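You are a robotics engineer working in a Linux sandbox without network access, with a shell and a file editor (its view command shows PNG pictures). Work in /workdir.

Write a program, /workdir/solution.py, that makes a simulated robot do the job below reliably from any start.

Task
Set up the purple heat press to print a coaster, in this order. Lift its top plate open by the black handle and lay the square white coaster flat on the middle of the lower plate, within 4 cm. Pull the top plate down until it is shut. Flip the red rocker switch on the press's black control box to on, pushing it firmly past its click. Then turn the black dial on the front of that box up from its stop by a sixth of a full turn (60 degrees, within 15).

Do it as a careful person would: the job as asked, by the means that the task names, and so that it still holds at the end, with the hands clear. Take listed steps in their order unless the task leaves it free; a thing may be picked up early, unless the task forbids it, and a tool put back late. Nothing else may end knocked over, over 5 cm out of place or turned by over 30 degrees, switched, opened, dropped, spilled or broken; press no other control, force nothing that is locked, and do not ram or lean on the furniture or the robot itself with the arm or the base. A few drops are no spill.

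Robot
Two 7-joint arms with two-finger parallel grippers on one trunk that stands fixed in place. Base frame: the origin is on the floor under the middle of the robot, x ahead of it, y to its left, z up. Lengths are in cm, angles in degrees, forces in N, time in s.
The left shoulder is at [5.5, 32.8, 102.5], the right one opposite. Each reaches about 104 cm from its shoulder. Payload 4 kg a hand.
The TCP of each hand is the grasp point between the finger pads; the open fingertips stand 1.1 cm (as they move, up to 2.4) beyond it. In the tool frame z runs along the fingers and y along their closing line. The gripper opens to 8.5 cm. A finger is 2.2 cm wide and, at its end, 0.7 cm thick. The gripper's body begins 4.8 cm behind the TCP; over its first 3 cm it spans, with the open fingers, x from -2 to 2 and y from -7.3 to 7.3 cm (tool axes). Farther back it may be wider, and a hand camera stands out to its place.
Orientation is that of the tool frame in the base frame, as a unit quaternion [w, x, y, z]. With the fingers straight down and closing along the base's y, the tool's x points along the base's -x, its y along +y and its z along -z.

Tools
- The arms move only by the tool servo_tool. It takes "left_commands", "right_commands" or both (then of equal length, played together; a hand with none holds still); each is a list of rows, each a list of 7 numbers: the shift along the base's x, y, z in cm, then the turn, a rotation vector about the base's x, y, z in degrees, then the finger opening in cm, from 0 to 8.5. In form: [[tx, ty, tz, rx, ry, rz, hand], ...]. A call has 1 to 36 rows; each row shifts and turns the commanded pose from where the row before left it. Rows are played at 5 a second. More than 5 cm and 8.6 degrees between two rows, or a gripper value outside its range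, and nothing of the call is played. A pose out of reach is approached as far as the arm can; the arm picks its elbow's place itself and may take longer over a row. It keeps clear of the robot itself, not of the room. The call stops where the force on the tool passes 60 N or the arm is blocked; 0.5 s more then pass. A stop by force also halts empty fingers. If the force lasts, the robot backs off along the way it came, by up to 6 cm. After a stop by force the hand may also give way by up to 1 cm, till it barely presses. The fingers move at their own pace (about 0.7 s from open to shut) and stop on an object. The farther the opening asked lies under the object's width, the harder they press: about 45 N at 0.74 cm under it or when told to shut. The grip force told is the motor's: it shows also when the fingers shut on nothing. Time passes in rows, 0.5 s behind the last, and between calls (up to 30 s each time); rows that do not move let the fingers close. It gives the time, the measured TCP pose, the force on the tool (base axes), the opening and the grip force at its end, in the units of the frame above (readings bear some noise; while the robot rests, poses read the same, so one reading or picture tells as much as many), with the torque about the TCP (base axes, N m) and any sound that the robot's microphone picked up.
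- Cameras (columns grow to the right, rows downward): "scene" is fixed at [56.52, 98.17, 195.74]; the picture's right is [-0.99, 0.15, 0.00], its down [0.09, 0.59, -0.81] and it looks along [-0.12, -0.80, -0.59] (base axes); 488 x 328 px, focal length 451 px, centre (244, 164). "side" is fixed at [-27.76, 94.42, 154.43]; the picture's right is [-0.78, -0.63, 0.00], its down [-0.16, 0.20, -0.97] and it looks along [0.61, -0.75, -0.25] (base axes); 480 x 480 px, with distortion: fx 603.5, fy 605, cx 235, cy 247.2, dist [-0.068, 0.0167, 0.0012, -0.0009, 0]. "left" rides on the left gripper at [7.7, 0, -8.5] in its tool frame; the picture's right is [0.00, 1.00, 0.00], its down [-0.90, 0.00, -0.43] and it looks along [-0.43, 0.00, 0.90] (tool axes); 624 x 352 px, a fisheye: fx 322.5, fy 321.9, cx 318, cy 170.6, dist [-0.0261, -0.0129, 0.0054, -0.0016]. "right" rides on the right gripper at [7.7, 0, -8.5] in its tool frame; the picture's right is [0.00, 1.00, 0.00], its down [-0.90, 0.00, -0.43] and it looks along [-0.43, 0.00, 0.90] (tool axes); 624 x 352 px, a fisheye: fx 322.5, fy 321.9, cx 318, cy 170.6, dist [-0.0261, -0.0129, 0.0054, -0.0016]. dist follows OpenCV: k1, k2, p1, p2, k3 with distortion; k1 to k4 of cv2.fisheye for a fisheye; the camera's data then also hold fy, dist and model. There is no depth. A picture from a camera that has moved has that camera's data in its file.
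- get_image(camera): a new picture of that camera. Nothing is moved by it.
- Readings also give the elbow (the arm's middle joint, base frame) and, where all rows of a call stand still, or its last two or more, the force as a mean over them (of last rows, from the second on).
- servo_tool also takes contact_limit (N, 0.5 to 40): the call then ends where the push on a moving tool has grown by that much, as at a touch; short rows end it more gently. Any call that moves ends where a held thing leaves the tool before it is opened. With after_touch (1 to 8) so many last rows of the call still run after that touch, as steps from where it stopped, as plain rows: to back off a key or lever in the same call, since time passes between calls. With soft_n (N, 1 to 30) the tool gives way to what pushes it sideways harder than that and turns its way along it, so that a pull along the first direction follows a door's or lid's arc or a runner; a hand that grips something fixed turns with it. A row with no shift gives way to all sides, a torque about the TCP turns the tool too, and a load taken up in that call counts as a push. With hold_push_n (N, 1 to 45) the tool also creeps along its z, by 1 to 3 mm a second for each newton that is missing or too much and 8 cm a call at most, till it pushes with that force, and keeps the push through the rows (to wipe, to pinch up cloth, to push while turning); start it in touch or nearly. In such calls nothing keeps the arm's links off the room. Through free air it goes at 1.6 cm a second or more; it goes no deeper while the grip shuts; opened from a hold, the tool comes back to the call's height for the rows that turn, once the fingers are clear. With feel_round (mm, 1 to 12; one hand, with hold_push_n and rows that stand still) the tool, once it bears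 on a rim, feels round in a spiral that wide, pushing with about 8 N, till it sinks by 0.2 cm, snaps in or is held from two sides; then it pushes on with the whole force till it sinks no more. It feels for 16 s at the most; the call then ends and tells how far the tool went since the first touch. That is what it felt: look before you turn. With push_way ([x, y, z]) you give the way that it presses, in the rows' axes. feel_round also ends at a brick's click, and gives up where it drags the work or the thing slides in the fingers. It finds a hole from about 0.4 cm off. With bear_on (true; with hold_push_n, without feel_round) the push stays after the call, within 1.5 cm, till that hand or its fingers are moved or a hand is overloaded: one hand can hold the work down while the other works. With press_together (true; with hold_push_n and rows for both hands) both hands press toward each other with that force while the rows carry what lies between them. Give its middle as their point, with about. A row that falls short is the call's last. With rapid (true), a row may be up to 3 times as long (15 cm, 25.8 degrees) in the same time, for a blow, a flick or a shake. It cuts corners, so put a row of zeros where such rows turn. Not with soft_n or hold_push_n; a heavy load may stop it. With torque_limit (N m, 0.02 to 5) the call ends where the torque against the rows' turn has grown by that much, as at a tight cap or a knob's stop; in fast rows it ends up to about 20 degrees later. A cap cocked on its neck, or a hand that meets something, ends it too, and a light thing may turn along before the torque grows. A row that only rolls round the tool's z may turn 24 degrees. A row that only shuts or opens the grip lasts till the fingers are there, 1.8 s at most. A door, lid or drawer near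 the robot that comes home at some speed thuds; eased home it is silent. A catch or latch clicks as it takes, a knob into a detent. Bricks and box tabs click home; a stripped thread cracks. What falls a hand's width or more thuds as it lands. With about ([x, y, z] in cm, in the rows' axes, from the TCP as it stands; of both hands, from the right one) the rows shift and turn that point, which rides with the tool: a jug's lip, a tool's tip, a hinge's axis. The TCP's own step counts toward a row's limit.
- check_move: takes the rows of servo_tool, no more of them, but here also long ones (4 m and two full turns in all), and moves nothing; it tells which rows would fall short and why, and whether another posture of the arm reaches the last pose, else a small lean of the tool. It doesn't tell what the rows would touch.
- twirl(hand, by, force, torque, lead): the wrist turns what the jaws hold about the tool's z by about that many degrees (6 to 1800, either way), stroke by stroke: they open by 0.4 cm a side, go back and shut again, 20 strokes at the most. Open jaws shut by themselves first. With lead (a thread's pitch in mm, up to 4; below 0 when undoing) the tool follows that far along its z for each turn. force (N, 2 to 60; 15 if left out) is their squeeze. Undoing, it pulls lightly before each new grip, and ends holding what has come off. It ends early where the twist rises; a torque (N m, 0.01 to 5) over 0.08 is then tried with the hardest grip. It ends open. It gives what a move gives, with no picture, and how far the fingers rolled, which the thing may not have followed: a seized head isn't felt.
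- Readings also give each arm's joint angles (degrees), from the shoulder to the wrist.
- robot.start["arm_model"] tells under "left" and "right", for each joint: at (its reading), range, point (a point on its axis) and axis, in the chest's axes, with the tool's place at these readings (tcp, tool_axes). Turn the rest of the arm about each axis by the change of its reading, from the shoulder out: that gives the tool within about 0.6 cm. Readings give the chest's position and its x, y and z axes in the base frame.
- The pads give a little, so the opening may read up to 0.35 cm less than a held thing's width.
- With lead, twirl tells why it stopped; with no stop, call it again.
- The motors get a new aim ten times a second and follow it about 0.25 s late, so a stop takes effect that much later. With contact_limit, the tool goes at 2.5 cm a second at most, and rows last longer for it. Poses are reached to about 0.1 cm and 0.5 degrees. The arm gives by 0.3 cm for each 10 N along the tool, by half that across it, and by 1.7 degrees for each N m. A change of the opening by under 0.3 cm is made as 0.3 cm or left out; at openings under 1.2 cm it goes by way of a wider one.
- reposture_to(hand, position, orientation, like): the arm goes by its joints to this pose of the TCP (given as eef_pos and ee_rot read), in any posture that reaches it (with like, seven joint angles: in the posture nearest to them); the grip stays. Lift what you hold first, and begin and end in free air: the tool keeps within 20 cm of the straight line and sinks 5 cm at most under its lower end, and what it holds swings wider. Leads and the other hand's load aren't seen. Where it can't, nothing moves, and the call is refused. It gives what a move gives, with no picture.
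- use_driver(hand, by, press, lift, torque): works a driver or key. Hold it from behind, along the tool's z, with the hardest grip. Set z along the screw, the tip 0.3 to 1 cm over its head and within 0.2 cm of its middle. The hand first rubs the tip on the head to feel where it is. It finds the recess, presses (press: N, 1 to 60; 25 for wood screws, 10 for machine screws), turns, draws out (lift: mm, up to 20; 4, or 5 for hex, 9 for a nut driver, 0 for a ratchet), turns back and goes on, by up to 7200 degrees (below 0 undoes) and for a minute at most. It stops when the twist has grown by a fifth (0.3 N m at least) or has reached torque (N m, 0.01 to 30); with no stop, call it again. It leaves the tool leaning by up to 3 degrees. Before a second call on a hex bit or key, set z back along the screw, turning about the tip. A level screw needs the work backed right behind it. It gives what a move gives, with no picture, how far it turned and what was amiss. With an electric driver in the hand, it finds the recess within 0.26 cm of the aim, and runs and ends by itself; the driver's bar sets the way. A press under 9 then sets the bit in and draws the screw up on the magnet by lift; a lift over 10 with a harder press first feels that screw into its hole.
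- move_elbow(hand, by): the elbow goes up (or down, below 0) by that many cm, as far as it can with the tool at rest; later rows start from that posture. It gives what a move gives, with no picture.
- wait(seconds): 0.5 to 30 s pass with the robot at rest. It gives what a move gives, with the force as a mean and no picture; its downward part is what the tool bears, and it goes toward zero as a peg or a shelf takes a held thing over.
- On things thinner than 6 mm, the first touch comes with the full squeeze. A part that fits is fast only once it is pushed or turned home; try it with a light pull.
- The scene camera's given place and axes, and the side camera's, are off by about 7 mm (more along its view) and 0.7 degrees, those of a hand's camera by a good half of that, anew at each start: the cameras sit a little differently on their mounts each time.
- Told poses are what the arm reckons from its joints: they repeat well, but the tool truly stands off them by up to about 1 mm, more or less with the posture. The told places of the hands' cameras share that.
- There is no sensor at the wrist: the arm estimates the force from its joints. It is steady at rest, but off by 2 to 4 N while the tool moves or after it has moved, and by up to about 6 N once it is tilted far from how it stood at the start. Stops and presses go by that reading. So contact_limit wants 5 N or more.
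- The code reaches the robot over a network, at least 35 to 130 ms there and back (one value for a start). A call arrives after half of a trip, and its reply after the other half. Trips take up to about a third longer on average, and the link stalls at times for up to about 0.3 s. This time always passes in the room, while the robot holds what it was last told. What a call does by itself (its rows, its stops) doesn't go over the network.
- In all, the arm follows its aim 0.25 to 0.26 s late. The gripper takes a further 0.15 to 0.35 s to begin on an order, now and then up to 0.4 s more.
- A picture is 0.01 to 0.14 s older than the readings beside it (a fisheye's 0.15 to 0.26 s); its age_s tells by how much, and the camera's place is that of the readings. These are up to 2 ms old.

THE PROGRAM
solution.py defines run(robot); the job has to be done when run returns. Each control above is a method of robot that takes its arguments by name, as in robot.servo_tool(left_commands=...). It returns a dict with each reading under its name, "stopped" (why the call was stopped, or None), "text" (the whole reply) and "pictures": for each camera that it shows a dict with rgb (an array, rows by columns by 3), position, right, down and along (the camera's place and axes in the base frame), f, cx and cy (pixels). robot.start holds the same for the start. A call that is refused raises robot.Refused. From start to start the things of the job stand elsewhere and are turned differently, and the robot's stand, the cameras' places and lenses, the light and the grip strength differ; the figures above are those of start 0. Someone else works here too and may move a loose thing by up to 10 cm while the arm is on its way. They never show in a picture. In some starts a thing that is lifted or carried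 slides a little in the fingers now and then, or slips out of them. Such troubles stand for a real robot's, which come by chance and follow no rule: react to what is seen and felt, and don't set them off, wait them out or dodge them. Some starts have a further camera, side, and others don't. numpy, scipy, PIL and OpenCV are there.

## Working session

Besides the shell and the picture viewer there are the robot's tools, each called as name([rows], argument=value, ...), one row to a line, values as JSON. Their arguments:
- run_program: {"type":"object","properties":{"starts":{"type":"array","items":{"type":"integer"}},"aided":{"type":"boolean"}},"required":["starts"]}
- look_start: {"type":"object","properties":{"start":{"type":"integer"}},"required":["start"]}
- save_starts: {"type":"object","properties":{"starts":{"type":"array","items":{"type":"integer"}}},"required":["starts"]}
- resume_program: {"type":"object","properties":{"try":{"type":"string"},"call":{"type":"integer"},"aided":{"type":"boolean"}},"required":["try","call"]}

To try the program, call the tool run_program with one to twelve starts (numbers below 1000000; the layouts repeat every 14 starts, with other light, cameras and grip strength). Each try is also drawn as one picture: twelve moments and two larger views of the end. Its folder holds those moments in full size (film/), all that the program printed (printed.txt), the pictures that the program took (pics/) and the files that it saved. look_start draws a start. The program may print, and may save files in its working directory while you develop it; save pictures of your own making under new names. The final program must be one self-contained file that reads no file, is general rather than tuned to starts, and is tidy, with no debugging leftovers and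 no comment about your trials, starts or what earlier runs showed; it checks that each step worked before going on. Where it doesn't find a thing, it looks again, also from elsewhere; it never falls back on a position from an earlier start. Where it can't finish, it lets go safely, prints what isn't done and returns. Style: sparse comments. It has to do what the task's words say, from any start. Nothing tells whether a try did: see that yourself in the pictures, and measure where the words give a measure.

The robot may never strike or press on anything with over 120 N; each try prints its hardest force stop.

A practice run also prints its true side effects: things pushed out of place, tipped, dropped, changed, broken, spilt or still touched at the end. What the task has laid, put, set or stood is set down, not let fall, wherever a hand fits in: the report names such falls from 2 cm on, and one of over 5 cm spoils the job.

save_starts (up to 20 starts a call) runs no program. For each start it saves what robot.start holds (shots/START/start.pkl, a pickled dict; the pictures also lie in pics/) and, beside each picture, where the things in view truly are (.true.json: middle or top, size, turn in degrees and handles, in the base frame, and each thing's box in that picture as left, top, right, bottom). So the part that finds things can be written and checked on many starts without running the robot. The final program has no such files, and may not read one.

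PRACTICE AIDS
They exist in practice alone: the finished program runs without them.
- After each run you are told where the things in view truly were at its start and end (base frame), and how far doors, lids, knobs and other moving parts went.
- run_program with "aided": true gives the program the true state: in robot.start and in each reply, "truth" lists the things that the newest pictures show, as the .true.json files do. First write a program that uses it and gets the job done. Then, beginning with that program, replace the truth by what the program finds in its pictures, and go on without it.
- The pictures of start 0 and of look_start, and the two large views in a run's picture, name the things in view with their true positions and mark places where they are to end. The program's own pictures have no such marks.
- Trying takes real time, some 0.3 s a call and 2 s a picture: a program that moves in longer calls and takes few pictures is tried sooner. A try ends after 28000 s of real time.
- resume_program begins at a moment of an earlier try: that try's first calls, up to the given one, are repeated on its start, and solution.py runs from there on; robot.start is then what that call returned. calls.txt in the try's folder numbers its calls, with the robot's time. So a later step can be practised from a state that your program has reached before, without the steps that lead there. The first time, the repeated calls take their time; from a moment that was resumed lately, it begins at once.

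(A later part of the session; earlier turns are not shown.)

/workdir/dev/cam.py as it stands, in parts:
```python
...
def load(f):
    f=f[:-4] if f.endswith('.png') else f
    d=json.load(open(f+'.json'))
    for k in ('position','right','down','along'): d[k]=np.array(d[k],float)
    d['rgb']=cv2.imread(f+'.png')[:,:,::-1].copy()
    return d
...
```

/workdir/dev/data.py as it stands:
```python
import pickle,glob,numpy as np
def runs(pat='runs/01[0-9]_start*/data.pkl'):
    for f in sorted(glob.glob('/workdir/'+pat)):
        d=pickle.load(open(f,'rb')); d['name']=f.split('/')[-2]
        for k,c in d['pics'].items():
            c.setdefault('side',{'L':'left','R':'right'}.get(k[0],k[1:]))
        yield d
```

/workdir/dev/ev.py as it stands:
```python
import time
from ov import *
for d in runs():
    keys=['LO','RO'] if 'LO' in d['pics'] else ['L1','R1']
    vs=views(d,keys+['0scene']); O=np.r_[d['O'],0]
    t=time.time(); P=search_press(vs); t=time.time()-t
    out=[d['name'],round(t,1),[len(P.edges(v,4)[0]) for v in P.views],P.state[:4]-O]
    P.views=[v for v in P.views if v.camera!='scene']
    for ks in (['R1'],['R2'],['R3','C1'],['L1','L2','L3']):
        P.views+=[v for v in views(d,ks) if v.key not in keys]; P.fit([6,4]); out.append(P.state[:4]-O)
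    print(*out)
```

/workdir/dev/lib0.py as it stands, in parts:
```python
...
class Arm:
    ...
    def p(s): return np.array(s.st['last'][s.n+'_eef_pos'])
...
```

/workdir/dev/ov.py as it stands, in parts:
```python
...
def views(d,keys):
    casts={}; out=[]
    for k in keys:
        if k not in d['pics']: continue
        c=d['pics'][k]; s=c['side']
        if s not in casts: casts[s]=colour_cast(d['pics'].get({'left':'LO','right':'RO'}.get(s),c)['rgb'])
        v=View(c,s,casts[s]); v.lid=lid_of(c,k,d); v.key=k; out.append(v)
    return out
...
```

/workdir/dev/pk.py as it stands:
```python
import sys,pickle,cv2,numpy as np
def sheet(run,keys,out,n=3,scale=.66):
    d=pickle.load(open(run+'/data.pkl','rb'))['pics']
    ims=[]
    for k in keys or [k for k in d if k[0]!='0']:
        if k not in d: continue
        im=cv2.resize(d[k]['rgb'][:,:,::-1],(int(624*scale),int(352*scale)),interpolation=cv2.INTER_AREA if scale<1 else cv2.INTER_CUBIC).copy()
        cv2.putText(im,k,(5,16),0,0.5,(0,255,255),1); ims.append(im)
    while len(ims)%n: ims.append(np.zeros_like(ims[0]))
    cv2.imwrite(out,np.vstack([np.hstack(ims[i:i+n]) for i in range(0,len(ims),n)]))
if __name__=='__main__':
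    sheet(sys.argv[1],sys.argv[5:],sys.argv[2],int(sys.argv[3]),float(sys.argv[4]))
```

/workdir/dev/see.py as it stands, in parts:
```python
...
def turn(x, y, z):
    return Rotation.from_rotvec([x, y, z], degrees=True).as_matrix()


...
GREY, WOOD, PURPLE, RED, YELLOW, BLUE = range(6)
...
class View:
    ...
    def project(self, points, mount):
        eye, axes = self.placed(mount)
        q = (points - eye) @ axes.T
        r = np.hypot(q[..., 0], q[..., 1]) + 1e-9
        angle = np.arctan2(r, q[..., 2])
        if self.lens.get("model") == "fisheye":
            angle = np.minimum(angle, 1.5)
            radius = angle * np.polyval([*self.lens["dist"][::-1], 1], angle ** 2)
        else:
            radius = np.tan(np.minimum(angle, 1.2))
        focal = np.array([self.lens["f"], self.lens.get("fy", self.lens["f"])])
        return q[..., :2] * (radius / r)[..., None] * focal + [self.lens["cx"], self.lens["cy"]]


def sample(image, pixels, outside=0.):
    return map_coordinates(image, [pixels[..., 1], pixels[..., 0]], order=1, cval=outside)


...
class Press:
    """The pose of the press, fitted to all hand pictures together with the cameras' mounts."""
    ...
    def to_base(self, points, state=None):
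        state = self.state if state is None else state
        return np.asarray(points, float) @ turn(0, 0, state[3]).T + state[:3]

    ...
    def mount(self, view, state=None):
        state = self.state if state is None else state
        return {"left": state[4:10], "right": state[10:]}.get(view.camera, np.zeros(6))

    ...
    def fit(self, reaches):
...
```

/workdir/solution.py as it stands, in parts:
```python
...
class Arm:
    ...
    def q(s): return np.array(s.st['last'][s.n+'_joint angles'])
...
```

```bash
cd /workdir/dev; python3 - <<'E'
import pickle,numpy as np
for i in range(20):
    s=pickle.load(open(f'../shots/{i}/start.pkl','rb'))
    print(i,[(k,p['rgb'].shape[:2],p.get('model'),round(p['f'])) for k,p in s['pictures'].items()], np.round(s['pictures']['scene']['position']), s['right_eef_pos'])
print(s.keys()); print({k:v for k,v in s['pictures']['left'].items() if k!='rgb'})
E
sed -i "s/keys+\['0scene'\]/keys/" ev.py; python3 ev.py | tail -5; cat ../runs/013_start10/log.txt | cut -c1-260 | head -80
```

```text
0 [('scene', (328, 488), None, 451), ('right', (352, 624), 'fisheye', 322), ('left', (352, 624), 'fisheye', 322), ('side', (480, 480), 'radial', 604)] [ 57.  98. 196.] [37.38, -33.53, 112.95]
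1 [('scene', (328, 488), None, 322), ('right', (352, 624), 'fisheye', 322), ('left', (352, 624), 'fisheye', 322), ('side', (480, 480), 'radial', 595)] [ 47.  68. 179.] [37.34, -33.52, 112.97]
2 [('scene', (328, 488), None, 359), ('right', (352, 624), 'fisheye', 322), ('left', (352, 624), 'fisheye', 322), ('side', (480, 480), 'radial', 473)] [ 32.  46. 192.] [37.41, -33.48, 112.93]
3 [('scene', (328, 488), None, 368), ('right', (352, 624), 'fisheye', 322), ('left', (352, 624), 'fisheye', 322), ('side', (480, 480), 'radial', 447)] [ 38.  51. 191.] [37.37, -33.55, 112.93]
4 [('scene', (328, 488), None, 346), ('right', (352, 624), 'fisheye', 322), ('left', (352, 624), 'fisheye', 322), ('side', (480, 480), 'radial', 604)] [ 45.  62. 182.] [37.38, -33.56, 112.93]
5 [('scene', (328, 488), None, 378), ('right', (352, 624), 'fisheye', 322), ('left', (352, 624), 'fisheye', 322), ('side', (480, 480), 'radial', 598)] [ 51.  77. 170.] [37.36, -33.53, 112.93]
6 [('scene', (328, 488), None, 451), ('right', (352, 624), 'fisheye', 322), ('left', (352, 624), 'fisheye', 322), ('side', (480, 480), 'radial', 604)] [ 50.  83. 210.] [37.37, -33.48, 112.92]
7 [('scene', (328, 488), None, 356), ('right', (352, 624), 'fisheye', 322), ('left', (352, 624), 'fisheye', 322), ('side', (480, 480), 'radial', 604)] [ 58.  60. 181.] [37.38, -33.52, 112.92]
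8 [('scene', (328, 488), None, 368), ('right', (352, 624), 'fisheye', 322), ('left', (352, 624), 'fisheye', 322), ('side', (480, 480), 'radial', 604)] [ 55.  64. 180.] [37.33, -33.53, 112.93]
9 [('scene', (328, 488), None, 382), ('right', (352, 624), 'fisheye', 322), ('left', (352, 624), 'fisheye', 322), ('side', (480, 480), 'radial', 604)] [ 47.  55. 191.] [37.37, -33.5, 112.93]
10 [('scene', (328, 488), None, 354), ('right', (352, 624), 'fisheye', 322), ('left', (352, 624), 'fisheye', 322), ('side', (480, 480), 'radial', 604)] [ 62.  58. 190.] [37.43, -33.54, 112.93]
11 [('scene', (328, 488), None, 348), ('right', (352, 624), 'fisheye', 322), ('left', (352, 624), 'fisheye', 322), ('side', (480, 480), 'radial', 468)] [ -4.  57. 174.] [37.34, -33.52, 112.93]
12 [('scene', (328, 488), None, 329), ('right', (352, 624), 'fisheye', 322), ('left', (352, 624), 'fisheye', 322), ('side', (480, 480), 'radial', 438)] [ -0.  52. 181.] [37.33, -33.51, 112.9]
13 [('scene', (328, 488), None, 353), ('right', (352, 624), 'fisheye', 322), ('left', (352, 624), 'fisheye', 322), ('side', (480, 480), 'radial', 604)] [ 61.  69. 174.] [37.39, -33.52, 112.93]
14 [('scene', (328, 488), None, 451), ('right', (352, 624), 'fisheye', 322), ('left', (352, 624), 'fisheye', 322), ('side', (480, 480), 'radial', 604)] [ 58.  75. 219.] [37.38, -33.55, 112.94]
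15 [('scene', (328, 488), None, 351), ('right', (352, 624), 'fisheye', 322), ('left', (352, 624), 'fisheye', 322), ('side', (480, 480), 'radial', 604)] [ 53.  69. 177.] [37.38, -33.51, 112.94]
16 [('scene', (328, 488), None, 342), ('right', (352, 624), 'fisheye', 322), ('left', (352, 624), 'fisheye', 322), ('side', (480, 480), 'radial', 604)] [ 64.  68. 178.] [37.37, -33.56, 112.92]
17 [('scene', (328, 488), None, 451), ('right', (352, 624), 'fisheye', 322), ('left', (352, 624), 'fisheye', 322), ('side', (480, 480), 'radial', 451)] [ 48.  78. 216.] [37.38, -33.53, 112.96]
18 [('scene', (328, 488), None, 451), ('right', (352, 624), 'fisheye', 322), ('left', (352, 624), 'fisheye', 322), ('side', (480, 480), 'radial', 434)] [ 37. 126. 222.] [37.39, -33.5, 112.94]
19 [('scene', (328, 488), None, 451), ('right', (352, 624), 'fisheye', 322), ('left', (352, 624), 'fisheye', 322), ('side', (480, 480), 'radial', 509)] [ 56.  75. 223.] [37.35, -33.51, 112.96]
dict_keys(['stopped', 'text', 'time', 'left_eef_pos', 'left_ee_rot', 'left_contact_force', 'left_torque', 'left_grip_width', 'left_gripper_force', 'left_joint angles', 'left_elbow', 'right_eef_pos', 'right_ee_rot', 'right_contact_force', 'right_torque', 'right_grip_width', 'right_gripper_force', 'right_joint angles', 'right_elbow', 'chest position', 'chest axes', 'pictures', 'arm_model'])
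{'position': array([ 29.68,  33.6 , 121.42]), 'right': array([-0.0011,  1.    ,  0.0014]), 'down': array([9.022e-01, 4.000e-04, 4.313e-01]), 'along': array([ 0.4313,  0.0017, -0.9022]), 'f': 322.5, 'cx': 318.0, 'cy': 170.6, 'fy': 321.9, 'dist': array([-0.0261, -0.0129,  0.0054, -0.0016]), 'model': 'fisheye', 'age_s': 0.241}
011_start3 0.8 [189, 209] [ 0.08  0.08 -0.6   0.18] [ 0.09  0.01 -0.47 -0.01] [ 0.19  0.16 -0.17 -0.12] [ 0.06  0.1  -0.06  0.08] [ 0.06 -0.04 -0.03 -0.16]
013_start10 0.8 [190, 122] [ 0.24 -0.35  0.15  0.11] [ 0.15 -0.45  0.29  0.04] [-0.02 -0.29  0.37  0.01] [ 0.18 -0.05  0.03 -0.14] [ 0.15 -0.04 -0.09  0.31]
013_start12 0.8 [196, 128] [ 0.15  0.08  0.1  -0.02] [ 0.12 -0.09  0.22  0.06] [-0.17 -0.14  0.01 -0.  ] [-0.09 -0.06 -0.09 -0.06] [-0.1  -0.08 -0.02 -0.21]
013_start16 0.8 [191, 173] [-0.26  0.34 -0.01  0.27] [-0.09  0.39 -0.08  0.27] [ 0.11  0.07 -0.11  0.08] [ 0.07  0.05 -0.07  0.09] [ 0.04  0.06 -0.04  0.22]
013_start8 0.7 [193, 125] [0.08 0.47 0.49 0.46] [0.05 0.47 0.4  0.44] [ 0.11 -0.02  0.07  0.14] [0.12 0.02 0.03 0.12] [0.12 0.02 0.03 0.12]
LO t 19.2 p [ 38.05  32.95 127.97] yaw/pitch -42.2 24.2 f [-3.  -2.3 -3.5] w 8.52 gf 0.1 q [-57 -13   2 108 -64  98  99]
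RO t 27.2 p [ 38.   -35.03 127.94] yaw/pitch 35.2 24.1 f [ 0.4 -0.8 -0.1] w 8.52 gf 0.0 q [-65 -15   0 110 -65  97  98]
R1 t 28.7 p [ 39.96 -37.01 121.99] yaw/pitch 40.3 36.2 f [ 0.4 -0.3  0.5] w 8.52 gf 0.0 q [-51  -8   2 106 -53  89  98]
R2 t 41.0 p [ 44.95 -16.96 124.83] yaw/pitch 26.0 71.5 f [-0.2  2.1  0.1] w 5.52 gf 0.0 q [  16    4   -5   68   -1   90 -110]
at t 43.8 p [ 52.2  -14.88 110.96] yaw/pitch 26.0 71.3 f [-1.2  2.3  0.4] w 5.52 gf 0.0 q [  20   12    0   85   -2   65 -109]
grip t 45.1 p [ 52.2  -14.88 111.01] yaw/pitch 25.6 71.3 f [-0.7  1.7  0.4] w 2.11 gf 36.3 q [  20   12    0   84   -2   65 -109]
open 3 t 46.9 p [ 52.2  -14.87 111.04] yaw/pitch 26.1 72.0 f [-10.4   1.3 -18.1] w 2.11 gf 36.8 q [  20   12    0   84   -2   66 -109]
open 5 t 48.2 p [ 52.39 -14.88 111.64] yaw/pitch 27.5 73.1 f [-14.6   0.  -24.6] w 2.11 gf 36.8 q [  20   13    0   81   -2   69 -108]
open 7 t 49.5 p [ 53.08 -14.89 113.6 ] yaw/pitch 26.1 72.6 f [ -7.    1.  -11.1] w 2.11 gf 36.9 q [  20   14    0   77   -2   72 -108]
open 9 t 50.9 p [ 53.64 -14.88 114.91] yaw/pitch 26.0 71.7 f [-7.9 -1.3 -4.9] w 2.11 gf 36.5 q [  20   14    1   75   -2   73 -108]
open 20 t 52.6 p [ 56.38 -14.89 119.99] yaw/pitch 19.8 65.4 f [-10.7  -0.7  -1.4] w 2.16 gf 36.5 q [  20   13    1   68    0   74 -108]
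open 50 t 56.0 p [ 68.69 -14.9  129.17] yaw/pitch 12.0 48.2 f [-6.1  2.2 -2.8] w 2.11 gf 36.1 q [  20   21    3   50    2   68 -105]
away t 60.1 p [ 53.06 -18.76 133.62] yaw/pitch 11.8 47.0 f [ 0.1  1.7 -0.1] w 3.0 gf 0.0 q [  22   -1    2   69    6   69 -107]
R3 t 70.6 p [ 34.01 -27.02 118.04] yaw/pitch 45.0 44.8 f [1.2 0.  0.1] w 3.0 gf 0.0 q [-37 -22   0 115 -45  82  87]
   coaster ([43.1, -27.8, 90.2], -174.0, 0)
C1 t 72.3 p [ 40.04 -32.9  107.93] yaw/pitch 60.3 61.9 f [1.3 0.7 0.7] w 3.0 gf 0.1 q [-27  -1  -2 108 -30  73  94]
   coaster ([43.1, -27.8, 90.2], -174.0, 0)
C2 t 73.7 p [ 41.57 -30.87  98.04] yaw/pitch 59.9 62.3 f [-0.9  0.4  0.1] w 3.0 gf 0.1 q [-24   7  -4 120 -34  53 100]
   coaster ([43.1, -27.8, 90.2], -174.0, 0)
touch t 77.0 p [ 43.06 -27.92  93.08] yaw/pitch 60.1 61.8 f [-0.8  0.1  2. ] w 3.0 gf 0.1 q [-21  13  -7 124 -40  42 104] stopped in row 9 (right hand): the force on the tool changed by as much as was asked; the commanded pose now l
   dz [ 0.01 -0.03  0.08]
push t 78.2 p [ 43.07 -27.94  93.07] yaw/pitch 60.0 61.7 f [-1.5  0.5  7.6] w 3.0 gf 0.1 q [-21  13  -7 124 -40  42 104]
drag t 79.2 p [ 41.56 -29.84  93.08] yaw/pitch 59.2 61.6 f [1.7 2.5 7.4] w 3.0 gf 0.1 q [-24  12  -6 126 -41  43 109]
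drag t 80.9 p [ 41.49 -38.43  93.07] yaw/pitch 59.8 61.6 f [0.3 3.9 7.6] w 3.0 gf 0.7 q [-34  16  -1 120 -37  52 118]
C3 t 80.9 p [ 41.49 -38.43  93.07] yaw/pitch 59.8 61.6 f [0.3 3.9 7.6] w 3.0 gf 0.7 q [-34  16  -1 120 -37  52 118]
   coaster ([41.5, -38.3, 90.2], -174.0, 0)
drag t 82.3 p [ 41.49 -41.53  93.06] yaw/pitch 59.8 61.6 f [ 0.2  4.2 10. ] w 3.0 gf 1.1 q [-37  18   0 117 -36  55 121]
C4 t 83.8 p [ 39.42 -45.84 102.77] yaw/pitch 59.3 62.1 f [0.5 0.4 0.2] w 3.0 gf 0.1 q [-41  11   4 105 -29  74 116]
   coaster ([41.5, -41.4, 90.2], -174.0, 0)
turned t 87.0 p [ 36.32 -52.55  98.24] yaw/pitch 65.0 -0.2 f [-0.6 -0.9 -0.5] w 3.0 gf 0.1 q [-70  57   0  94 -49 110  68]
P1 t 88.2 p [ 36.73 -51.62  90.18] yaw/pitch 65.1 0.1 f [-1.5 -1.2 -1.3] w 3.0 gf 0.0 q [-75  67  -8  92 -44 100  70]
in t 91.2 p [ 39.24 -46.12  90.34] yaw/pitch 65.1 0.3 f [-1.4  0.2  0.1] w 3.0 gf 0.1 q [-71  65 -10 101 -47  92  73]
pinch t 92.5 p [ 39.23 -46.13  90.33] yaw/pitch 65.1 0.3 f [-1.3  0.2  0.1] w 0.48 gf 34.2 q [-71  65 -10 101 -47  92  73]
over t 97.0 p [ 56.82 -32.97 102.04] yaw/pitch 64.8 -0.2 f [-0.5 -1.9 -1.9] w 0.48 gf 34.2 q [-51  52 -22 102 -72  81  59]
P2 t 97.0 p [ 56.82 -32.97 102.04] yaw/pitch 64.8 -0.2 f [-0.5 -1.9 -1.9] w 0.48 gf 34.2 q [-51  52 -22 102 -72  81  59]
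   coaster ([59.1, -28.2, 102.1], -174.0, 0)
laid t 100.3 p [ 56.67 -32.99  99.42] yaw/pitch 64.8 -0.1 f [-0.5  0.1 -0.5] w 0.48 gf 34.4 q [-50  56 -21 102 -71  80  62] stopped in row 13 (right hand): the force on the tool changed by as much as was asked; the commanded pose now 
   dz [-0.06 -0.06 -0.16]
back t 103.2 p [ 51.82 -38.89 106.39] yaw/pitch 65.3 0.5 f [ 1.  -1.5 -1.2] w 3.0 gf 0.0 q [-58  46 -19 101 -65  90  53]
D1 t 106.7 p [ 52.38 -36.04 111.04] yaw/pitch 54.8 40.0 f [ 1.3 -0.6 -0.1] w 3.0 gf 0.0 q [-35  15  -1  98 -52  75 108]
   coaster ([58.9, -28.3, 99.4], -174.0, 0)
touch t 110.8 p [ 58.27 -27.66 102.04] yaw/pitch 55.1 39.9 f [-0.1 -0.1  0.1] w 3.0 gf 0.2 q [-25  23  -7 105 -60  54 113] stopped in row 9 (right hand): the force on the tool changed by as much as was asked; the commanded pose now l
   dz [-0.02  0.    0.07]
push t 111.9 p [ 58.27 -27.67 102.02] yaw/pitch 55.1 39.6 f [-1.8 -0.5  9.3] w 3.0 gf 0.6 q [-26  23  -7 105 -61  54 114]
drag t 114.7 p [ 61.44 -14.57 102.03] yaw/pitch 54.7 39.6 f [-0.4 -3.   5. ] w 3.0 gf 0.6 q [-10  24 -12 104 -64  39 104]
D3 t 116.2 p [ 54.35 -22.34 108.61] yaw/pitch 54.9 39.9 f [-0.1  0.7  0.3] w 3.0 gf 0.0 q [-21  12  -8 108 -58  55 101]
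   coaster ([62.0, -15.1, 99.4], -174.0, 0)
   posture off [  27.    1.    0.   59.   10.   79. -112.] [   6.5    1.8  -21.2   57.9   10.9   79.6 -112.4]
H1 t 129.4 p [ 51.17 -16.1  137.5 ] yaw/pitch 12.3 48.1 f [0.7 0.9 0.4] w 4.99 gf 0.0 q [   6    2  -21   58   11   80 -112]
at t 133.0 p [ 68.72 -14.94 129.15] yaw/pitch 11.8 47.8 f [0.  2.5 0.7] w 4.99 gf 0.1 q [   8   22  -18   50   15   68 -110]
grip t 134.3 p [ 68.67 -14.95 129.27] yaw/pitch 11.9 47.6 f [0.8 2.3 2.3] w 2.16 gf 36.8 q [   8   22  -18   50   15   68 -110]
close 9 t 138.5 p [ 54.14 -14.94 115.63] yaw/pitch 24.3 70.0 f [4.8 0.7 1.6] w 2.11 gf 36.9 q [   4   14  -21   74    5   72 -114]
close 4 t 140.6 p [ 52.74 -14.93 112.45] yaw/pitch 25.2 71.1 f [-4.  -0.6 -2.5] w 2.11 gf 36.8 q [   4   13  -21   81    5   68 -114]
close 0 t 142.8 p [ 52.23 -14.94 111.09] yaw/pitch 25.3 71.3 f [-2.7  0.   1.5] w 2.11 gf 36.6 q [   4   13  -21   84    4   66 -114] heard: click
close -2 t 144.1 p [ 52.22 -14.94 111.04] yaw/pitch 25.1 70.9 f [ 1.1 -0.6 14.1] w 2.11 gf 36.5 q [   4   13  -21   84    5   65 -114]
H2 t 147.5 p [ 46.43 -16.59 121.53] yaw/pitch 25.6 71.2 f [ 0.6  1.1 -0.3] w 4.49 gf 0.2 q [   3    5  -21   74    1   83 -111]
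home t 158.8 p [ 38.   -34.99 127.97] yaw/pitch 35.0 23.7 f [-0.3  1.6 -0.8] w 4.49 gf 0.2 q [-65 -15   0 110 -65  97  98]
L1 t 162.0 p [ 42.    18.96 115.98] yaw/pitch -40.0 41.9 f [-2.1 -1.8  0.6] w 8.52 gf 0.1 q [ -1 -17   1 118 -42  48  62]
L2 t 172.7 p [ 45.99   7.01 110.  ] yaw/pitch -0.3 55.3 f [-0.6 -0.4 -1.6] w 8.52 gf 0.1 q [  46    6   -3  101   32   54 -134]
L3 t 181.0 p [ 44.01  13.03 106.98] yaw/pitch -25.3 42.1 f [-2.  -2.5 -2.2] w 0.0 gf 29.0 q [ 34 -10   3 131  21  12 -24]
pre t 184.6 p [50.47  5.26 94.62] yaw/pitch -57.1 61.4 f [-3.1  0.3 -0.6] w 0.0 gf 29.3 q [ 36  22  19 109 -44  35  10]
touch t 187.3 p [51.69  5.29 94.62] yaw/pitch -57.0 61.3 f [-4.3 -2.  -2.1] w 0.0 gf 28.6 q [ 36  23  19 107 -44  36  10] heard: click stopped in row 11 (left hand): the force on the tool changed by as much as was asked; the commanded pose now l
firm t 188.0 p [51.7   5.29 94.63] yaw/pitch -57.4 61.4 f [-6.  -1.1 -1.5] w 0.0 gf 29.2 q [ 36  23  19 107 -44  36  10]
up t 190.6 p [ 47.44  10.27 105.24] yaw/pitch -57.3 61.0 f [ 0.1 -0.7 -2.6] w 0.0 gf 28.9 q [ 37   8  23 105 -30  50  -2]
L4 t 192.6 p [ 44.08  12.95 107.  ] yaw/pitch -24.8 42.0 f [ 0.4 -2.1 -2.1] w 3.4 gf 0.0 q [ 31  -9   0 130  22  12 -26]
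at t 197.8 p [51.44 10.98 94.64] yaw/pitch -73.2 44.0 f [-1.4 -0.9  0.2] w 3.4 gf 0.1 q [ 38  34  53 115 -81  74  54]
grip t 199.1 p [51.49 11.17 94.79] yaw/pitch -73.2 44.0 f [-2.8 -0.4  0.1] w 0.76 gf 36.3 q [ 37  34  53 115 -81  74  54]
turn t 201.5 p [51.5  10.12 95.26] yaw/pitch 0.5 77.8 f [-1.2  1.6  1.5] w 0.76 gf 36.6 q [ 74  41  75  96 -43  64   9] heard: click
up t 204.7 p [ 48.89  10.04 106.87] yaw/pitch 0.5 77.8 f [-2.1 -0.4 -2. ] w 3.44 gf 0.0 q [ 81  34  84  85 -34  78   2]
L5 t 206.9 p [ 44.    13.01 106.96] yaw/pitch -25.1 42.0 f [-2.  -1.4 -0.8] w 3.44 gf 0.1 q [160  15 146 132 -51  18  51]
home t 217.2 p [ 38.02  32.98 128.  ] yaw/pitch -42.0 24.0 f [-1.7 -2.4 -2. ] w 3.44 gf 0.2 q [-55 -13   4 108 -64  97  99]
```

```bash
cd /workdir/dev
python3 - <<'E'
s=open('see.py').read()
a=s.index('        angle = np.arctan2(r'); b=s.index('        focal =')
s=s[:a]+'''        angle = np.minimum(np.arctan2(r, q[..., 2]), 1.5)
        radius = angle * np.polyval([*self.lens["dist"][::-1], 1], angle ** 2)
'''+s[b:]
s=s.replace('self.lens.get("fy", self.lens["f"])','self.lens["fy"]')
s=s.replace('''{"left": state[4:10], "right": state[10:]}.get(view.camera, np.zeros(6))''','''state[4:10] if view.camera == "left" else state[10:]''')
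s+='''

COASTER = 9.5


def best_square(press, view, low, high, height):
    """Middle of the best bright coaster-sized square in a level area, and the share of its outline seen."""
    cell, margin = .2, 40
    grid = np.moveaxis(np.mgrid[low[0] - 8:high[0] + 8:cell, low[1] - 8:high[1] + 8:cell, height:height + 1], 0, -1)[:, :, 0]
    pixels = press.pixels(view, grid)
    slope = np.nan_to_num(np.dstack(np.gradient(cv2.GaussianBlur(sample(view.whiteness, pixels, np.nan), (0, 0), 1.3))))
    grey = cv2.GaussianBlur(sample(view.colours[GREY], pixels), (0, 0), 7)
    best = 0, None
    for yaw in range(0, 90, 3):
        score = 0
        for side in range(4):
            out, along = turn(0, 0, yaw + 90 * side)[:2, :2].T
            edge = np.tanh(np.maximum(-slope @ out - 1.5 * np.abs(slope @ along), 0) / .05)
            line = np.zeros((2 * margin + 1,) * 2)
            spots = np.rint((out + np.linspace(-.9, .9, 40)[:, None] * along) * COASTER / 2 / cell).astype(int) + margin
            np.add.at(line, tuple(spots.T), 1 / 160)
            score += cv2.filter2D(edge, -1, line)
        score = (score * np.minimum(grey * 1.5, 1))[margin:-margin, margin:-margin]
        at = np.unravel_index(score.argmax(), score.shape)
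        if score[at] >= best[0]:
            best = score[at], grid[margin:, margin:][at]
    return best[1], best[0]
'''
open('see.py','w').write(s)
E
cat > evc.py <<'E'
import time,sys
from ov import *
def coaster(c,d):
    T=c.get('truth') or d.get('truth') or []
    for t in T:
        if t['name']=='coaster blank': return np.array(t['centre'])-d['O']
for d in runs(*sys.argv[1:]):
    keys=[k for k in d['pics'] if k[0]!='0' and k not in('P1','P2','H1','L4','L5','H2')]
    vs=views(d,keys); P=Press([*d['O'],0],vs); P.fit([6,4])
    print(d['name'])
    for v in vs:
        c=coaster(v.lens,d)
        t=time.time(); b,sb=best_square(P,v,(-27,-28),(15,45),.25); p,sp=best_square(P,v,(-13,-15),(13,15),9.45); t=time.time()-t
        def e(b): return '' if c is None else ('ok '+str((P.to_base(b)-d['O']-c)[:2]) if np.linalg.norm(b-c)<1.5 else 'BAD '+str(b[:2]))
        print('  ',v.key,c,'bench %.2f'%sb,e(b),'| pad %.2f'%sp,e(p))
print(t)
E
python3 evc.py 'runs/01[13]_start*/data.pkl'
```

```text
011_start3
   LO [-22.4 -19.1   0.2] bench 0.91 ok [ 0.01 -0.1 ] | pad 0.30 BAD [ 11.8 -15. ]
   RO [-22.4 -19.1   0.2] bench 0.99 ok [ 0.01 -0.1 ] | pad 0.28 BAD [-4.8 14.6]
   R1 [-22.4 -19.1   0.2] bench 1.00 ok [0.01 0.1 ] | pad 0.29 BAD [-3.6  8.6]
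   R2 [-22.4 -19.1   0.2] bench 0.43 BAD [-19.8  39.4] | pad 0.28 BAD [6.2 3.8]
   R3 [-22.4 -19.1   0.2] bench 0.51 BAD [ 0.6 30.6] | pad 0.06 BAD [-4.6 14.8]
   C1 [-22.4 -19.1   0.2] bench 0.99 ok [0.01 0.1 ] | pad 0.03 BAD [ -9.6 -15. ]
   C2 [-22.4 -19.1   0.2] bench 0.60 ok [0.01 0.1 ] | pad 0.00 BAD [-13. -15.]
   C3 [-20.5 -23.2   0.2] bench 0.59 ok [0.11 0.2 ] | pad 0.00 BAD [-13. -15.]
   C4 [-20.6 -26.7   0.2] bench 0.85 ok [0.  0.1] | pad 0.00 BAD [-13. -15.]
   D1 [ -3.  -13.6   9.4] bench 0.51 BAD [ 0.6 -8.8] | pad 1.00 ok [ 0.01 -0.21]
   D2 [ -3.  -13.6   9.4] bench 0.49 BAD [  2.2 -12. ] | pad 0.48 ok [0.41 0.18]
   D3 [-1.7 -7.4  9.4] bench 0.53 BAD [ 2.2 -3.2] | pad 0.97 ok [-0.08 -0.02]
   D4 [-1.7 -7.4  9.4] bench 0.51 BAD [ 5.4 -4.4] | pad 1.00 ok [0.12 0.18]
   L1 [-1.7 -7.4  9.4] bench 0.50 BAD [12.6 16.6] | pad 0.18 BAD [-7.2  1.2]
   L2 [-1.7 -7.4  9.4] bench 0.45 BAD [12.2 14.8] | pad 0.44 BAD [ 3.2 -5.4]
   L3 [-1.7 -7.4  9.4] bench 0.49 BAD [ 3.8 18.2] | pad 0.41 BAD [ 12.4 -10.2]
013_start10
   LO [-18.9 -12.8   0.2] bench 0.82 ok [ 0.12 -0.54] | pad 0.43 BAD [12.   6.4]
   RO [-18.9 -12.8   0.2] bench 0.86 ok [0.12 0.06] | pad 0.28 BAD [-2.6  9.2]
   R1 [-18.9 -12.8   0.2] bench 0.99 ok [-0.08 -0.14] | pad 0.33 BAD [-5.   4.8]
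   R2 [-18.9 -12.8   0.2] bench 0.51 BAD [ 3.6 36.4] | pad 0.35 BAD [6.6 3.8]
   R3 [-18.9 -12.8   0.2] bench 0.75 ok [0.12 0.06] | pad 0.05 BAD [-9.4 14.8]
   C1 [-18.9 -12.8   0.2] bench 0.99 ok [ 0.12 -0.14] | pad 0.04 BAD [-13.  -10.4]
   C2 [-18.9 -12.8   0.2] bench 0.82 ok [ 0.12 -0.14] | pad 0.02 BAD [-13.  -13.2]
   C3 [-20.5 -23.3   0.2] bench 0.61 ok [ 0.37 -0.05] | pad 0.00 BAD [-12.8 -15. ]
   C4 [-20.5 -26.4   0.2] bench 0.96 ok [ 0.18 -0.15] | pad 0.00 BAD [-13. -15.]
   D1 [ -3.1 -13.3   9.4] bench 0.50 BAD [-2.  -7.6] | pad 0.99 ok [0.32 0.03]
   D3 [ 0.  -0.1  9.4] bench 0.50 BAD [6.  6.2] | pad 0.98 ok [0.36 0.05]
   L1 [ 0.  -0.1  9.4] bench 0.53 BAD [12.8 16. ] | pad 0.20 BAD [-12.6  -1.8]
   L2 [ 0.  -0.1  9.4] bench 0.52 BAD [-19.   12.8] | pad 0.56 BAD [ 1.8 -3.2]
   L3 [ 0.  -0.1  9.4] bench 0.48 BAD [ 2.6 16.2] | pad 0.24 BAD [-5.8 -3.4]
013_start12
   LO [-22.2  -5.9   0.2] bench 0.94 ok [-0.13 -0.1 ] | pad 0.24 BAD [-5.4 -6.6]
   RO [-22.2  -5.9   0.2] bench 0.56 ok [ 0.07 -0.1 ] | pad 0.33 BAD [ 2.6 13.8]
   R1 [-22.2  -5.9   0.2] bench 0.67 ok [-0.13 -0.1 ] | pad 0.32 BAD [-4.8  4.8]
   R2 [-22.2  -5.9   0.2] bench 0.66 ok [-0.32  0.1 ] | pad 0.33 BAD [6.  3.4]
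   R3 [-22.2  -5.9   0.2] bench 0.83 ok [-0.32  0.1 ] | pad 0.03 BAD [-9.4 14.8]
   C1 [-22.2  -5.9   0.2] bench 0.99 ok [-0.12  0.1 ] | pad 0.01 BAD [-13.  -6.]
   C2 [-22.2  -5.9   0.2] bench 0.80 ok [-0.12  0.1 ] | pad 0.03 BAD [-13.  -14.8]
   C3 [-19.6 -18.2   0.2] bench 0.81 ok [-0.18 -0.01] | pad 0.00 BAD [-12.8 -15. ]
   C4 [-20.  -24.9   0.2] bench 0.90 ok [-0.2 -0.1] | pad 0.00 BAD [-13. -15.]
   D1 [ -3.  -11.9   9.4] bench 0.50 BAD [-1.2 -5.8] | pad 1.00 ok [0.05 0.23]
   D3 [ 0.  -0.1  9.4] bench 0.51 BAD [2.2 6.4] | pad 1.00 ok [-0.1   0.01]
   L1 [ 0.  -0.1  9.4] bench 0.50 BAD [13. 16.] | pad 0.20 BAD [-12.6  -2. ]
   L2 [ 0.  -0.1  9.4] bench 0.45 BAD [14.8 15.8] | pad 0.33 BAD [ 10.2 -10.2]
   L3 [ 0.  -0.1  9.4] bench 0.47 BAD [ 2.6 16.4] | pad 0.20 BAD [-5.8 -3.2]
013_start16
   LO [-20.9  13.3   0.2] bench 0.98 ok [ 0.12 -0.11] | pad 0.44 BAD [10.4 -6.6]
   RO [-20.9  13.3   0.2] bench 0.92 ok [0.12 0.29] | pad 0.31 BAD [-5.  14.4]
   R1 [-20.9  13.3   0.2] bench 0.98 ok [0.12 0.29] | pad 0.35 BAD [ 1.8 11.4]
   R2 [-20.9  13.3   0.2] bench 0.99 ok [0.12 0.29] | pad 0.35 BAD [12.2 -7.8]
   R3 [-20.9  13.3   0.2] bench 0.98 ok [0.12 0.29] | pad 0.05 BAD [-7.  14.8]
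   C1 [-20.9  13.3   0.2] bench 1.00 ok [0.12 0.09] | pad 0.07 BAD [-9.4 14.8]
   C2 [-20.9  13.3   0.2] bench 0.84 ok [-0.08  0.09] | pad 0.02 BAD [-13.    9.8]
   C3 [-20.6 -23.2   0.2] bench 0.62 ok [ 0.31 -0.01] | pad 0.00 BAD [-13. -15.]
   C4 [-20.5 -26.6   0.2] bench 0.89 ok [0.01 0.19] | pad 0.00 BAD [-13. -15.]
   D1 [ -3.  -13.4   9.4] bench 0.50 BAD [  0.6 -12.4] | pad 1.00 ok [0.08 0.24]
   D3 [-0.1 -0.3  9.4] bench 0.52 BAD [3.  6.4] | pad 1.00 ok [-0.05 -0.06]
   L1 [-0.1 -0.3  9.4] bench 0.51 BAD [13.  16.2] | pad 0.19 BAD [-12.6  -2. ]
   L2 [-0.1 -0.3  9.4] bench 0.45 BAD [ 2.2 15.8] | pad 0.39 BAD [  9.  -10.4]
   L3 [-0.1 -0.3  9.4] bench 0.47 BAD [ 2.4 16.6] | pad 0.21 BAD [-5.8 -3.6]
013_start8
   LO [-19.8  22.4   0.2] bench 0.86 ok [0.25 0.35] | pad 0.22 BAD [-6.4 -6.2]
   RO [-19.8  22.4   0.2] bench 0.93 ok [0.05 0.15] | pad 0.42 BAD [-5.8  2.2]
   R1 [-19.8  22.4   0.2] bench 0.95 ok [0.05 0.15] | pad 0.38 BAD [-9.   4.8]
   R2 [-19.8  22.4   0.2] bench 0.75 ok [ 0.25 -0.05] | pad 0.35 BAD [6.8 2.2]
   R3 [-19.8  22.4   0.2] bench 0.96 ok [0.05 0.35] | pad 0.04 BAD [-13.    9.8]
   C1 [-19.8  22.4   0.2] bench 0.97 ok [0.25 0.15] | pad 0.10 BAD [-13.    2.6]
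   C2 [-19.8  22.5   0.2] bench 0.82 ok [0.25 0.05] | pad 0.06 BAD [-9.6 14.6]
   C3 [-14.9  30.2   0.2] bench 0.23 BAD [-10. -28.] | pad 0.00 BAD [-13. -15.]
0.999004602432251
```

```bash
cd /workdir; grep -n -A22 '^R3' runs/013_start12/log.txt | cut -c1-250; grep -h 'open [357] \|close\|firm\|^touch\|^push' runs/013_start{12,16,8}/log.txt | cut -c1-200; python3 - <<'E'
import pickle
d=pickle.load(open('runs/013_start12/data.pkl','rb')); print(d['O'],[t for t in d['truth'] if t['name']=='coaster blank'])
E
tail -n 12 runs/013_start10/calls.txt | cut -c1-200; python3 dev/pk.py runs/013_start12 view/b.png 2 0.9 C1 C2 C3 C4
```

```text
14:R3 t 62.9 p [ 28.97 -22.01 118.03] yaw/pitch 44.7 45.1 f [-4.2 -2.6  0.6] w 3.0 gf 0.1 q [-31 -33   0 119 -43  83  77]
15-   coaster ([34.8, -15.9, 90.2], 173.0, 0)
16-C1 t 65.0 p [ 31.74 -21.   107.98] yaw/pitch 60.2 62.0 f [-3.4 -0.5  3.2] w 3.0 gf 0.1 q [ -3 -16   0 120 -28  65  72]
17-   coaster ([34.8, -15.9, 90.2], 173.0, 0)
18-C2 t 66.6 p [ 33.23 -19.04  97.94] yaw/pitch 59.6 61.9 f [-2.2  1.6  1.5] w 3.0 gf 0.0 q [  1  -7  -3 134 -36  42  82]
19-   coaster ([34.8, -15.9, 90.2], 173.0, 0)
20-touch t 70.1 p [ 34.89 -15.96  93.07] yaw/pitch 60.0 62.2 f [-2.8  0.7  1.1] w 3.0 gf 0.2 q [  5   3  -7 137 -46  28  87] stopped in row 8 (right hand): the force on the tool changed by as much as was asked; the commanded pose now l
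21-   dz [0.14 0.03 0.07]
22-push t 71.3 p [ 34.88 -15.98  93.06] yaw/pitch 60.2 61.9 f [-4.6 -0.4  7.9] w 3.03 gf 0.5 q [  4   3  -7 137 -47  28  88]
23-drag t 72.3 p [ 36.39 -17.78  93.04] yaw/pitch 60.6 61.8 f [-3.2  5.3  6.3] w 3.07 gf 1.8 q [  1   4  -5 136 -47  31  93]
24-drag t 75.1 p [ 36.49 -33.42  93.08] yaw/pitch 60.4 61.7 f [-1.4  3.7 10. ] w 3.03 gf 1.0 q [-20   8  10 131 -41  50 120]
25-C3 t 75.1 p [ 36.49 -33.42  93.08] yaw/pitch 60.4 61.7 f [-1.4  3.7 10. ] w 3.03 gf 1.0 q [-20   8  10 131 -41  50 120]
26-   coaster ([37.4, -28.2, 90.2], 173.0, 0)
27-drag t 76.7 p [ 35.68 -41.93  92.77] yaw/pitch 59.9 61.9 f [-1.8  0.5 -0.7] w 3.0 gf 0.0 q [-31  14  16 125 -37  57 131]
28-C4 t 78.4 p [ 33.55 -45.96 102.77] yaw/pitch 59.7 62.0 f [-3.5  0.9  0.3] w 3.0 gf 0.0 q [-34   6  20 111 -28  77 124]
29-   coaster ([37.0, -34.9, 90.2], 169.0, 0)
30-turned t 81.7 p [ 31.1  -47.52  98.28] yaw/pitch 64.9 -0.1 f [-3.  -2.4 -1.2] w 3.0 gf 0.1 q [-75  53  -1 107 -42 105  77]
31-P1 t 82.9 p [ 31.57 -46.6   90.16] yaw/pitch 65.0 -0.3 f [-3.1  0.1  0.5] w 3.0 gf 0.0 q [-74  64  -1 106 -42  97  83]
32-in t 86.0 p [ 34.1  -41.23  90.34] yaw/pitch 65.0 0.3 f [-3.6 -2.   0.4] w 3.0 gf 0.1 q [-70  63  -3 114 -46  90  85]
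33-pinch t 87.4 p [ 34.11 -41.21  90.34] yaw/pitch 65.0 0.3 f [-3.5 -2.1  0.3] w 0.52 gf 25.2 q [-70  63  -3 114 -46  90  85]
34-over t 91.8 p [ 51.02 -27.92 102.03] yaw/pitch 65.0 0.0 f [-3.4 -0.8 -1.7] w 0.48 gf 25.8 q [-47  47 -16 117 -76  82  71]
35-P2 t 91.8 p [ 51.02 -27.92 102.03] yaw/pitch 65.0 0.0 f [-3.4 -0.8 -1.7] w 0.48 gf 25.8 q [-47  47 -16 117 -76  82  71]
36-   coaster ([53.9, -21.7, 102.0], 169.0, 0)
open 3 t 38.5 p [ 47.09  -9.9  111.  ] yaw/pitch 26.4 72.3 f [-11.    1.8 -21.3] w 2.11 gf 27.7 q [  22    9  -10   87    3   66 -121]
open 5 t 39.9 p [ 47.27  -9.9  111.66] yaw/pitch 26.9 73.1 f [-14.7  -1.  -25. ] w 2.11 gf 27.3 q [  22   10  -10   85    3   68 -121]
open 7 t 41.4 p [ 48.01  -9.9  113.69] yaw/pitch 25.8 72.5 f [-10.5   0.   -9.1] w 2.11 gf 27.7 q [  22   10  -10   81    3   71 -120]
touch t 70.1 p [ 34.89 -15.96  93.07] yaw/pitch 60.0 62.2 f [-2.8  0.7  1.1] w 3.0 gf 0.2 q [  5   3  -7 137 -46  28  87] stopped in row 8 (right hand): the force on the tool changed by as much as was
push t 71.3 p [ 34.88 -15.98  93.06] yaw/pitch 60.2 61.9 f [-4.6 -0.4  7.9] w 3.03 gf 0.5 q [  4   3  -7 137 -47  28  88]
touch t 105.8 p [ 53.38 -21.33 102.05] yaw/pitch 55.4 40.1 f [-4.8  0.5  2.7] w 3.0 gf 0.1 q [-20  16  -9 116 -66  48 114] stopped in row 8 (right hand): the force on the tool changed by as much as wa
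push t 107.0 p [ 53.38 -21.33 102.04] yaw/pitch 55.1 39.9 f [-5.4  0.3  7.8] w 3.0 gf 0.0 q [-21  16  -9 116 -66  48 115]
close 9 t 134.2 p [ 49.12 -10.07 115.5 ] yaw/pitch 24.4 70.4 f [ 0.3 -1.   3.2] w 2.15 gf 27.4 q [  18   10  -14   79    5   72 -121]
close 4 t 136.4 p [ 47.91 -10.04 112.74] yaw/pitch 25.5 71.0 f [-3.   0.2 -1. ] w 2.15 gf 27.3 q [  18    9  -14   85    5   68 -122]
close 0 t 138.6 p [ 47.17 -10.06 110.91] yaw/pitch 26.0 71.7 f [-4.6 -1.9 -0.7] w 2.11 gf 27.7 q [  18    9  -14   88    4   65 -122] heard: click
close -2 t 140.0 p [ 47.16 -10.06 110.87] yaw/pitch 26.3 71.1 f [-1.9 -2.9  7.2] w 2.11 gf 27.7 q [  18    9  -14   89    4   64 -122]
touch t 185.1 p [46.58 10.4  94.64] yaw/pitch -57.3 61.1 f [-0.8 -1.  -1.4] w 0.0 gf 22.0 q [ 27  15  12 118 -44  32  15] heard: click stopped in row 10 (left hand): the force on the tool changed by a
firm t 185.9 p [46.64 10.39 94.67] yaw/pitch -57.3 61.1 f [ 0.4 -1.2 -1. ] w 0.0 gf 22.6 q [ 27  15  12 118 -44  32  15]
open 3 t 56.3 p [ 67.15 -10.   111.01] yaw/pitch 23.3 69.4 f [-12.1  -2.8 -13.8] w 2.11 gf 42.5 q [  20   33    1   52   -2   74 -108]
open 5 t 57.7 p [ 67.29 -10.   111.39] yaw/pitch 23.8 70.8 f [-18.1  -2.5 -20.2] w 2.11 gf 43.2 q [  20   35    1   49   -2   77 -108]
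open 7 t 59.1 p [ 67.67  -9.98 112.56] yaw/pitch 24.3 71.0 f [-18.3  -4.7 -19.1] w 2.11 gf 43.1 q [  20   36    1   44   -2   81 -108]
touch t 87.3 p [56.1   3.16 93.09] yaw/pitch 60.1 61.9 f [0.7 0.7 2.9] w 2.95 gf 0.1 q [ 26  33  -4  91 -22  34  47] stopped in row 9 (right hand): the force on the tool changed by as much as was aske
push t 88.5 p [56.12  3.17 93.08] yaw/pitch 60.0 61.8 f [-0.4 -0.2  7.3] w 2.95 gf 0.3 q [ 26  33  -4  91 -22  33  47]
touch t 125.7 p [ 73.39 -22.81 102.04] yaw/pitch 55.0 39.8 f [1.2 1.1 4. ] w 3.0 gf 0.1 q [-13  39  -6  77 -54  53  94] stopped in row 9 (right hand): the force on the tool changed by as much as was a
push t 126.9 p [ 73.39 -22.82 102.04] yaw/pitch 54.9 39.6 f [0.7 1.  7.4] w 3.0 gf 0.5 q [-13  39  -6  77 -54  53  95]
close 9 t 154.0 p [ 69.24  -9.91 116.05] yaw/pitch 21.3 66.7 f [3.9 1.5 5.4] w 2.11 gf 42.9 q [  18   36   -4   40    2   81 -110]
close 4 t 156.3 p [ 68.05  -9.89 113.27] yaw/pitch 21.4 67.5 f [-1.3  0.1  3.6] w 2.11 gf 43.5 q [  18   34   -4   48    2   75 -110]
close 0 t 158.5 p [ 67.24  -9.89 110.94] yaw/pitch 22.2 68.3 f [-2.2 -0.3  2.3] w 2.11 gf 42.4 q [  18   33   -4   54    2   72 -110] heard: click
close -2 t 159.9 p [ 67.22  -9.89 110.89] yaw/pitch 22.3 68.2 f [4.6 0.5 8.3] w 2.11 gf 43.0 q [  18   33   -4   54    2   71 -110]
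touch t 205.7 p [66.51 10.34 94.65] yaw/pitch -57.0 61.7 f [-1.8 -0.9  0.7] w 0.0 gf 34.6 q [ 18  37  12  80 -37  50   8] stopped in row 9 (left hand): the force on the tool changed by as much as was 
push t 206.7 p [66.53 10.34 94.65] yaw/pitch -57.5 61.8 f [-5.6  0.3  1.4] w 0.0 gf 34.4 q [ 18  38  12  79 -37  50   8]
push t 207.8 p [66.75 10.35 94.6 ] yaw/pitch -57.7 61.9 f [-6.8 -1.4  2.5] w 0.0 gf 35.0 q [ 18  38  12  79 -37  50   8] heard: click
firm t 208.6 p [66.75 10.35 94.6 ] yaw/pitch -57.7 61.9 f [-8.7 -0.8  2.7] w 0.0 gf 34.7 q [ 18  38  12  79 -37  50   8]
open 3 t 38.5 p [ 47.1   -9.96 111.11] yaw/pitch 26.3 71.8 f [ -8.4   2.6 -22.3] w 2.13 gf 41.6 q [  19    9  -13   88    4   66 -122]
open 5 t 39.9 p [ 47.33  -9.98 111.82] yaw/pitch 27.7 73.1 f [-10.5   0.4 -26.9] w 2.13 gf 42.2 q [  19   10  -13   85    4   68 -121]
open 7 t 41.3 p [ 48.05  -9.97 113.8 ] yaw/pitch 26.3 72.5 f [ -6.8   0.5 -11. ] w 2.13 gf 41.7 q [  19   10  -12   81    4   72 -121]
touch t 72.0 p [37.15 12.28 92.62] yaw/pitch 60.3 61.9 f [ 0.7  2.  -0.5] w 3.0 gf 0.1 q [ 51  24  -4 108  -4  20  10] stopped in row 11 (right hand): the force on the tool changed by as much as was a
push t 73.2 p [37.16 12.3  92.61] yaw/pitch 60.3 61.6 f [-1.6 -1.4  8.5] w 3.0 gf 0.3 q [ 51  24  -4 108  -4  20  10]
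[ 57. -10.  90.] [{'name': 'coaster blank', 'centre': [34.8, -15.9, 90.2], 'size': [9.5, 9.5, 0.5], 'yaw': 173.0, 'tilt': 0, 'foot_top_z': [90.0, 90.5]}]
79 190.6 s servo_tool
80 192.6 s servo_tool
81 192.6 s get_image
82 196.6 s servo_tool
83 197.8 s servo_tool
84 199.1 s servo_tool
85 201.5 s servo_tool
86 203.2 s servo_tool
87 204.7 s servo_tool
88 206.9 s servo_tool
89 206.9 s get_image
90 217.2 s reposture_to
```

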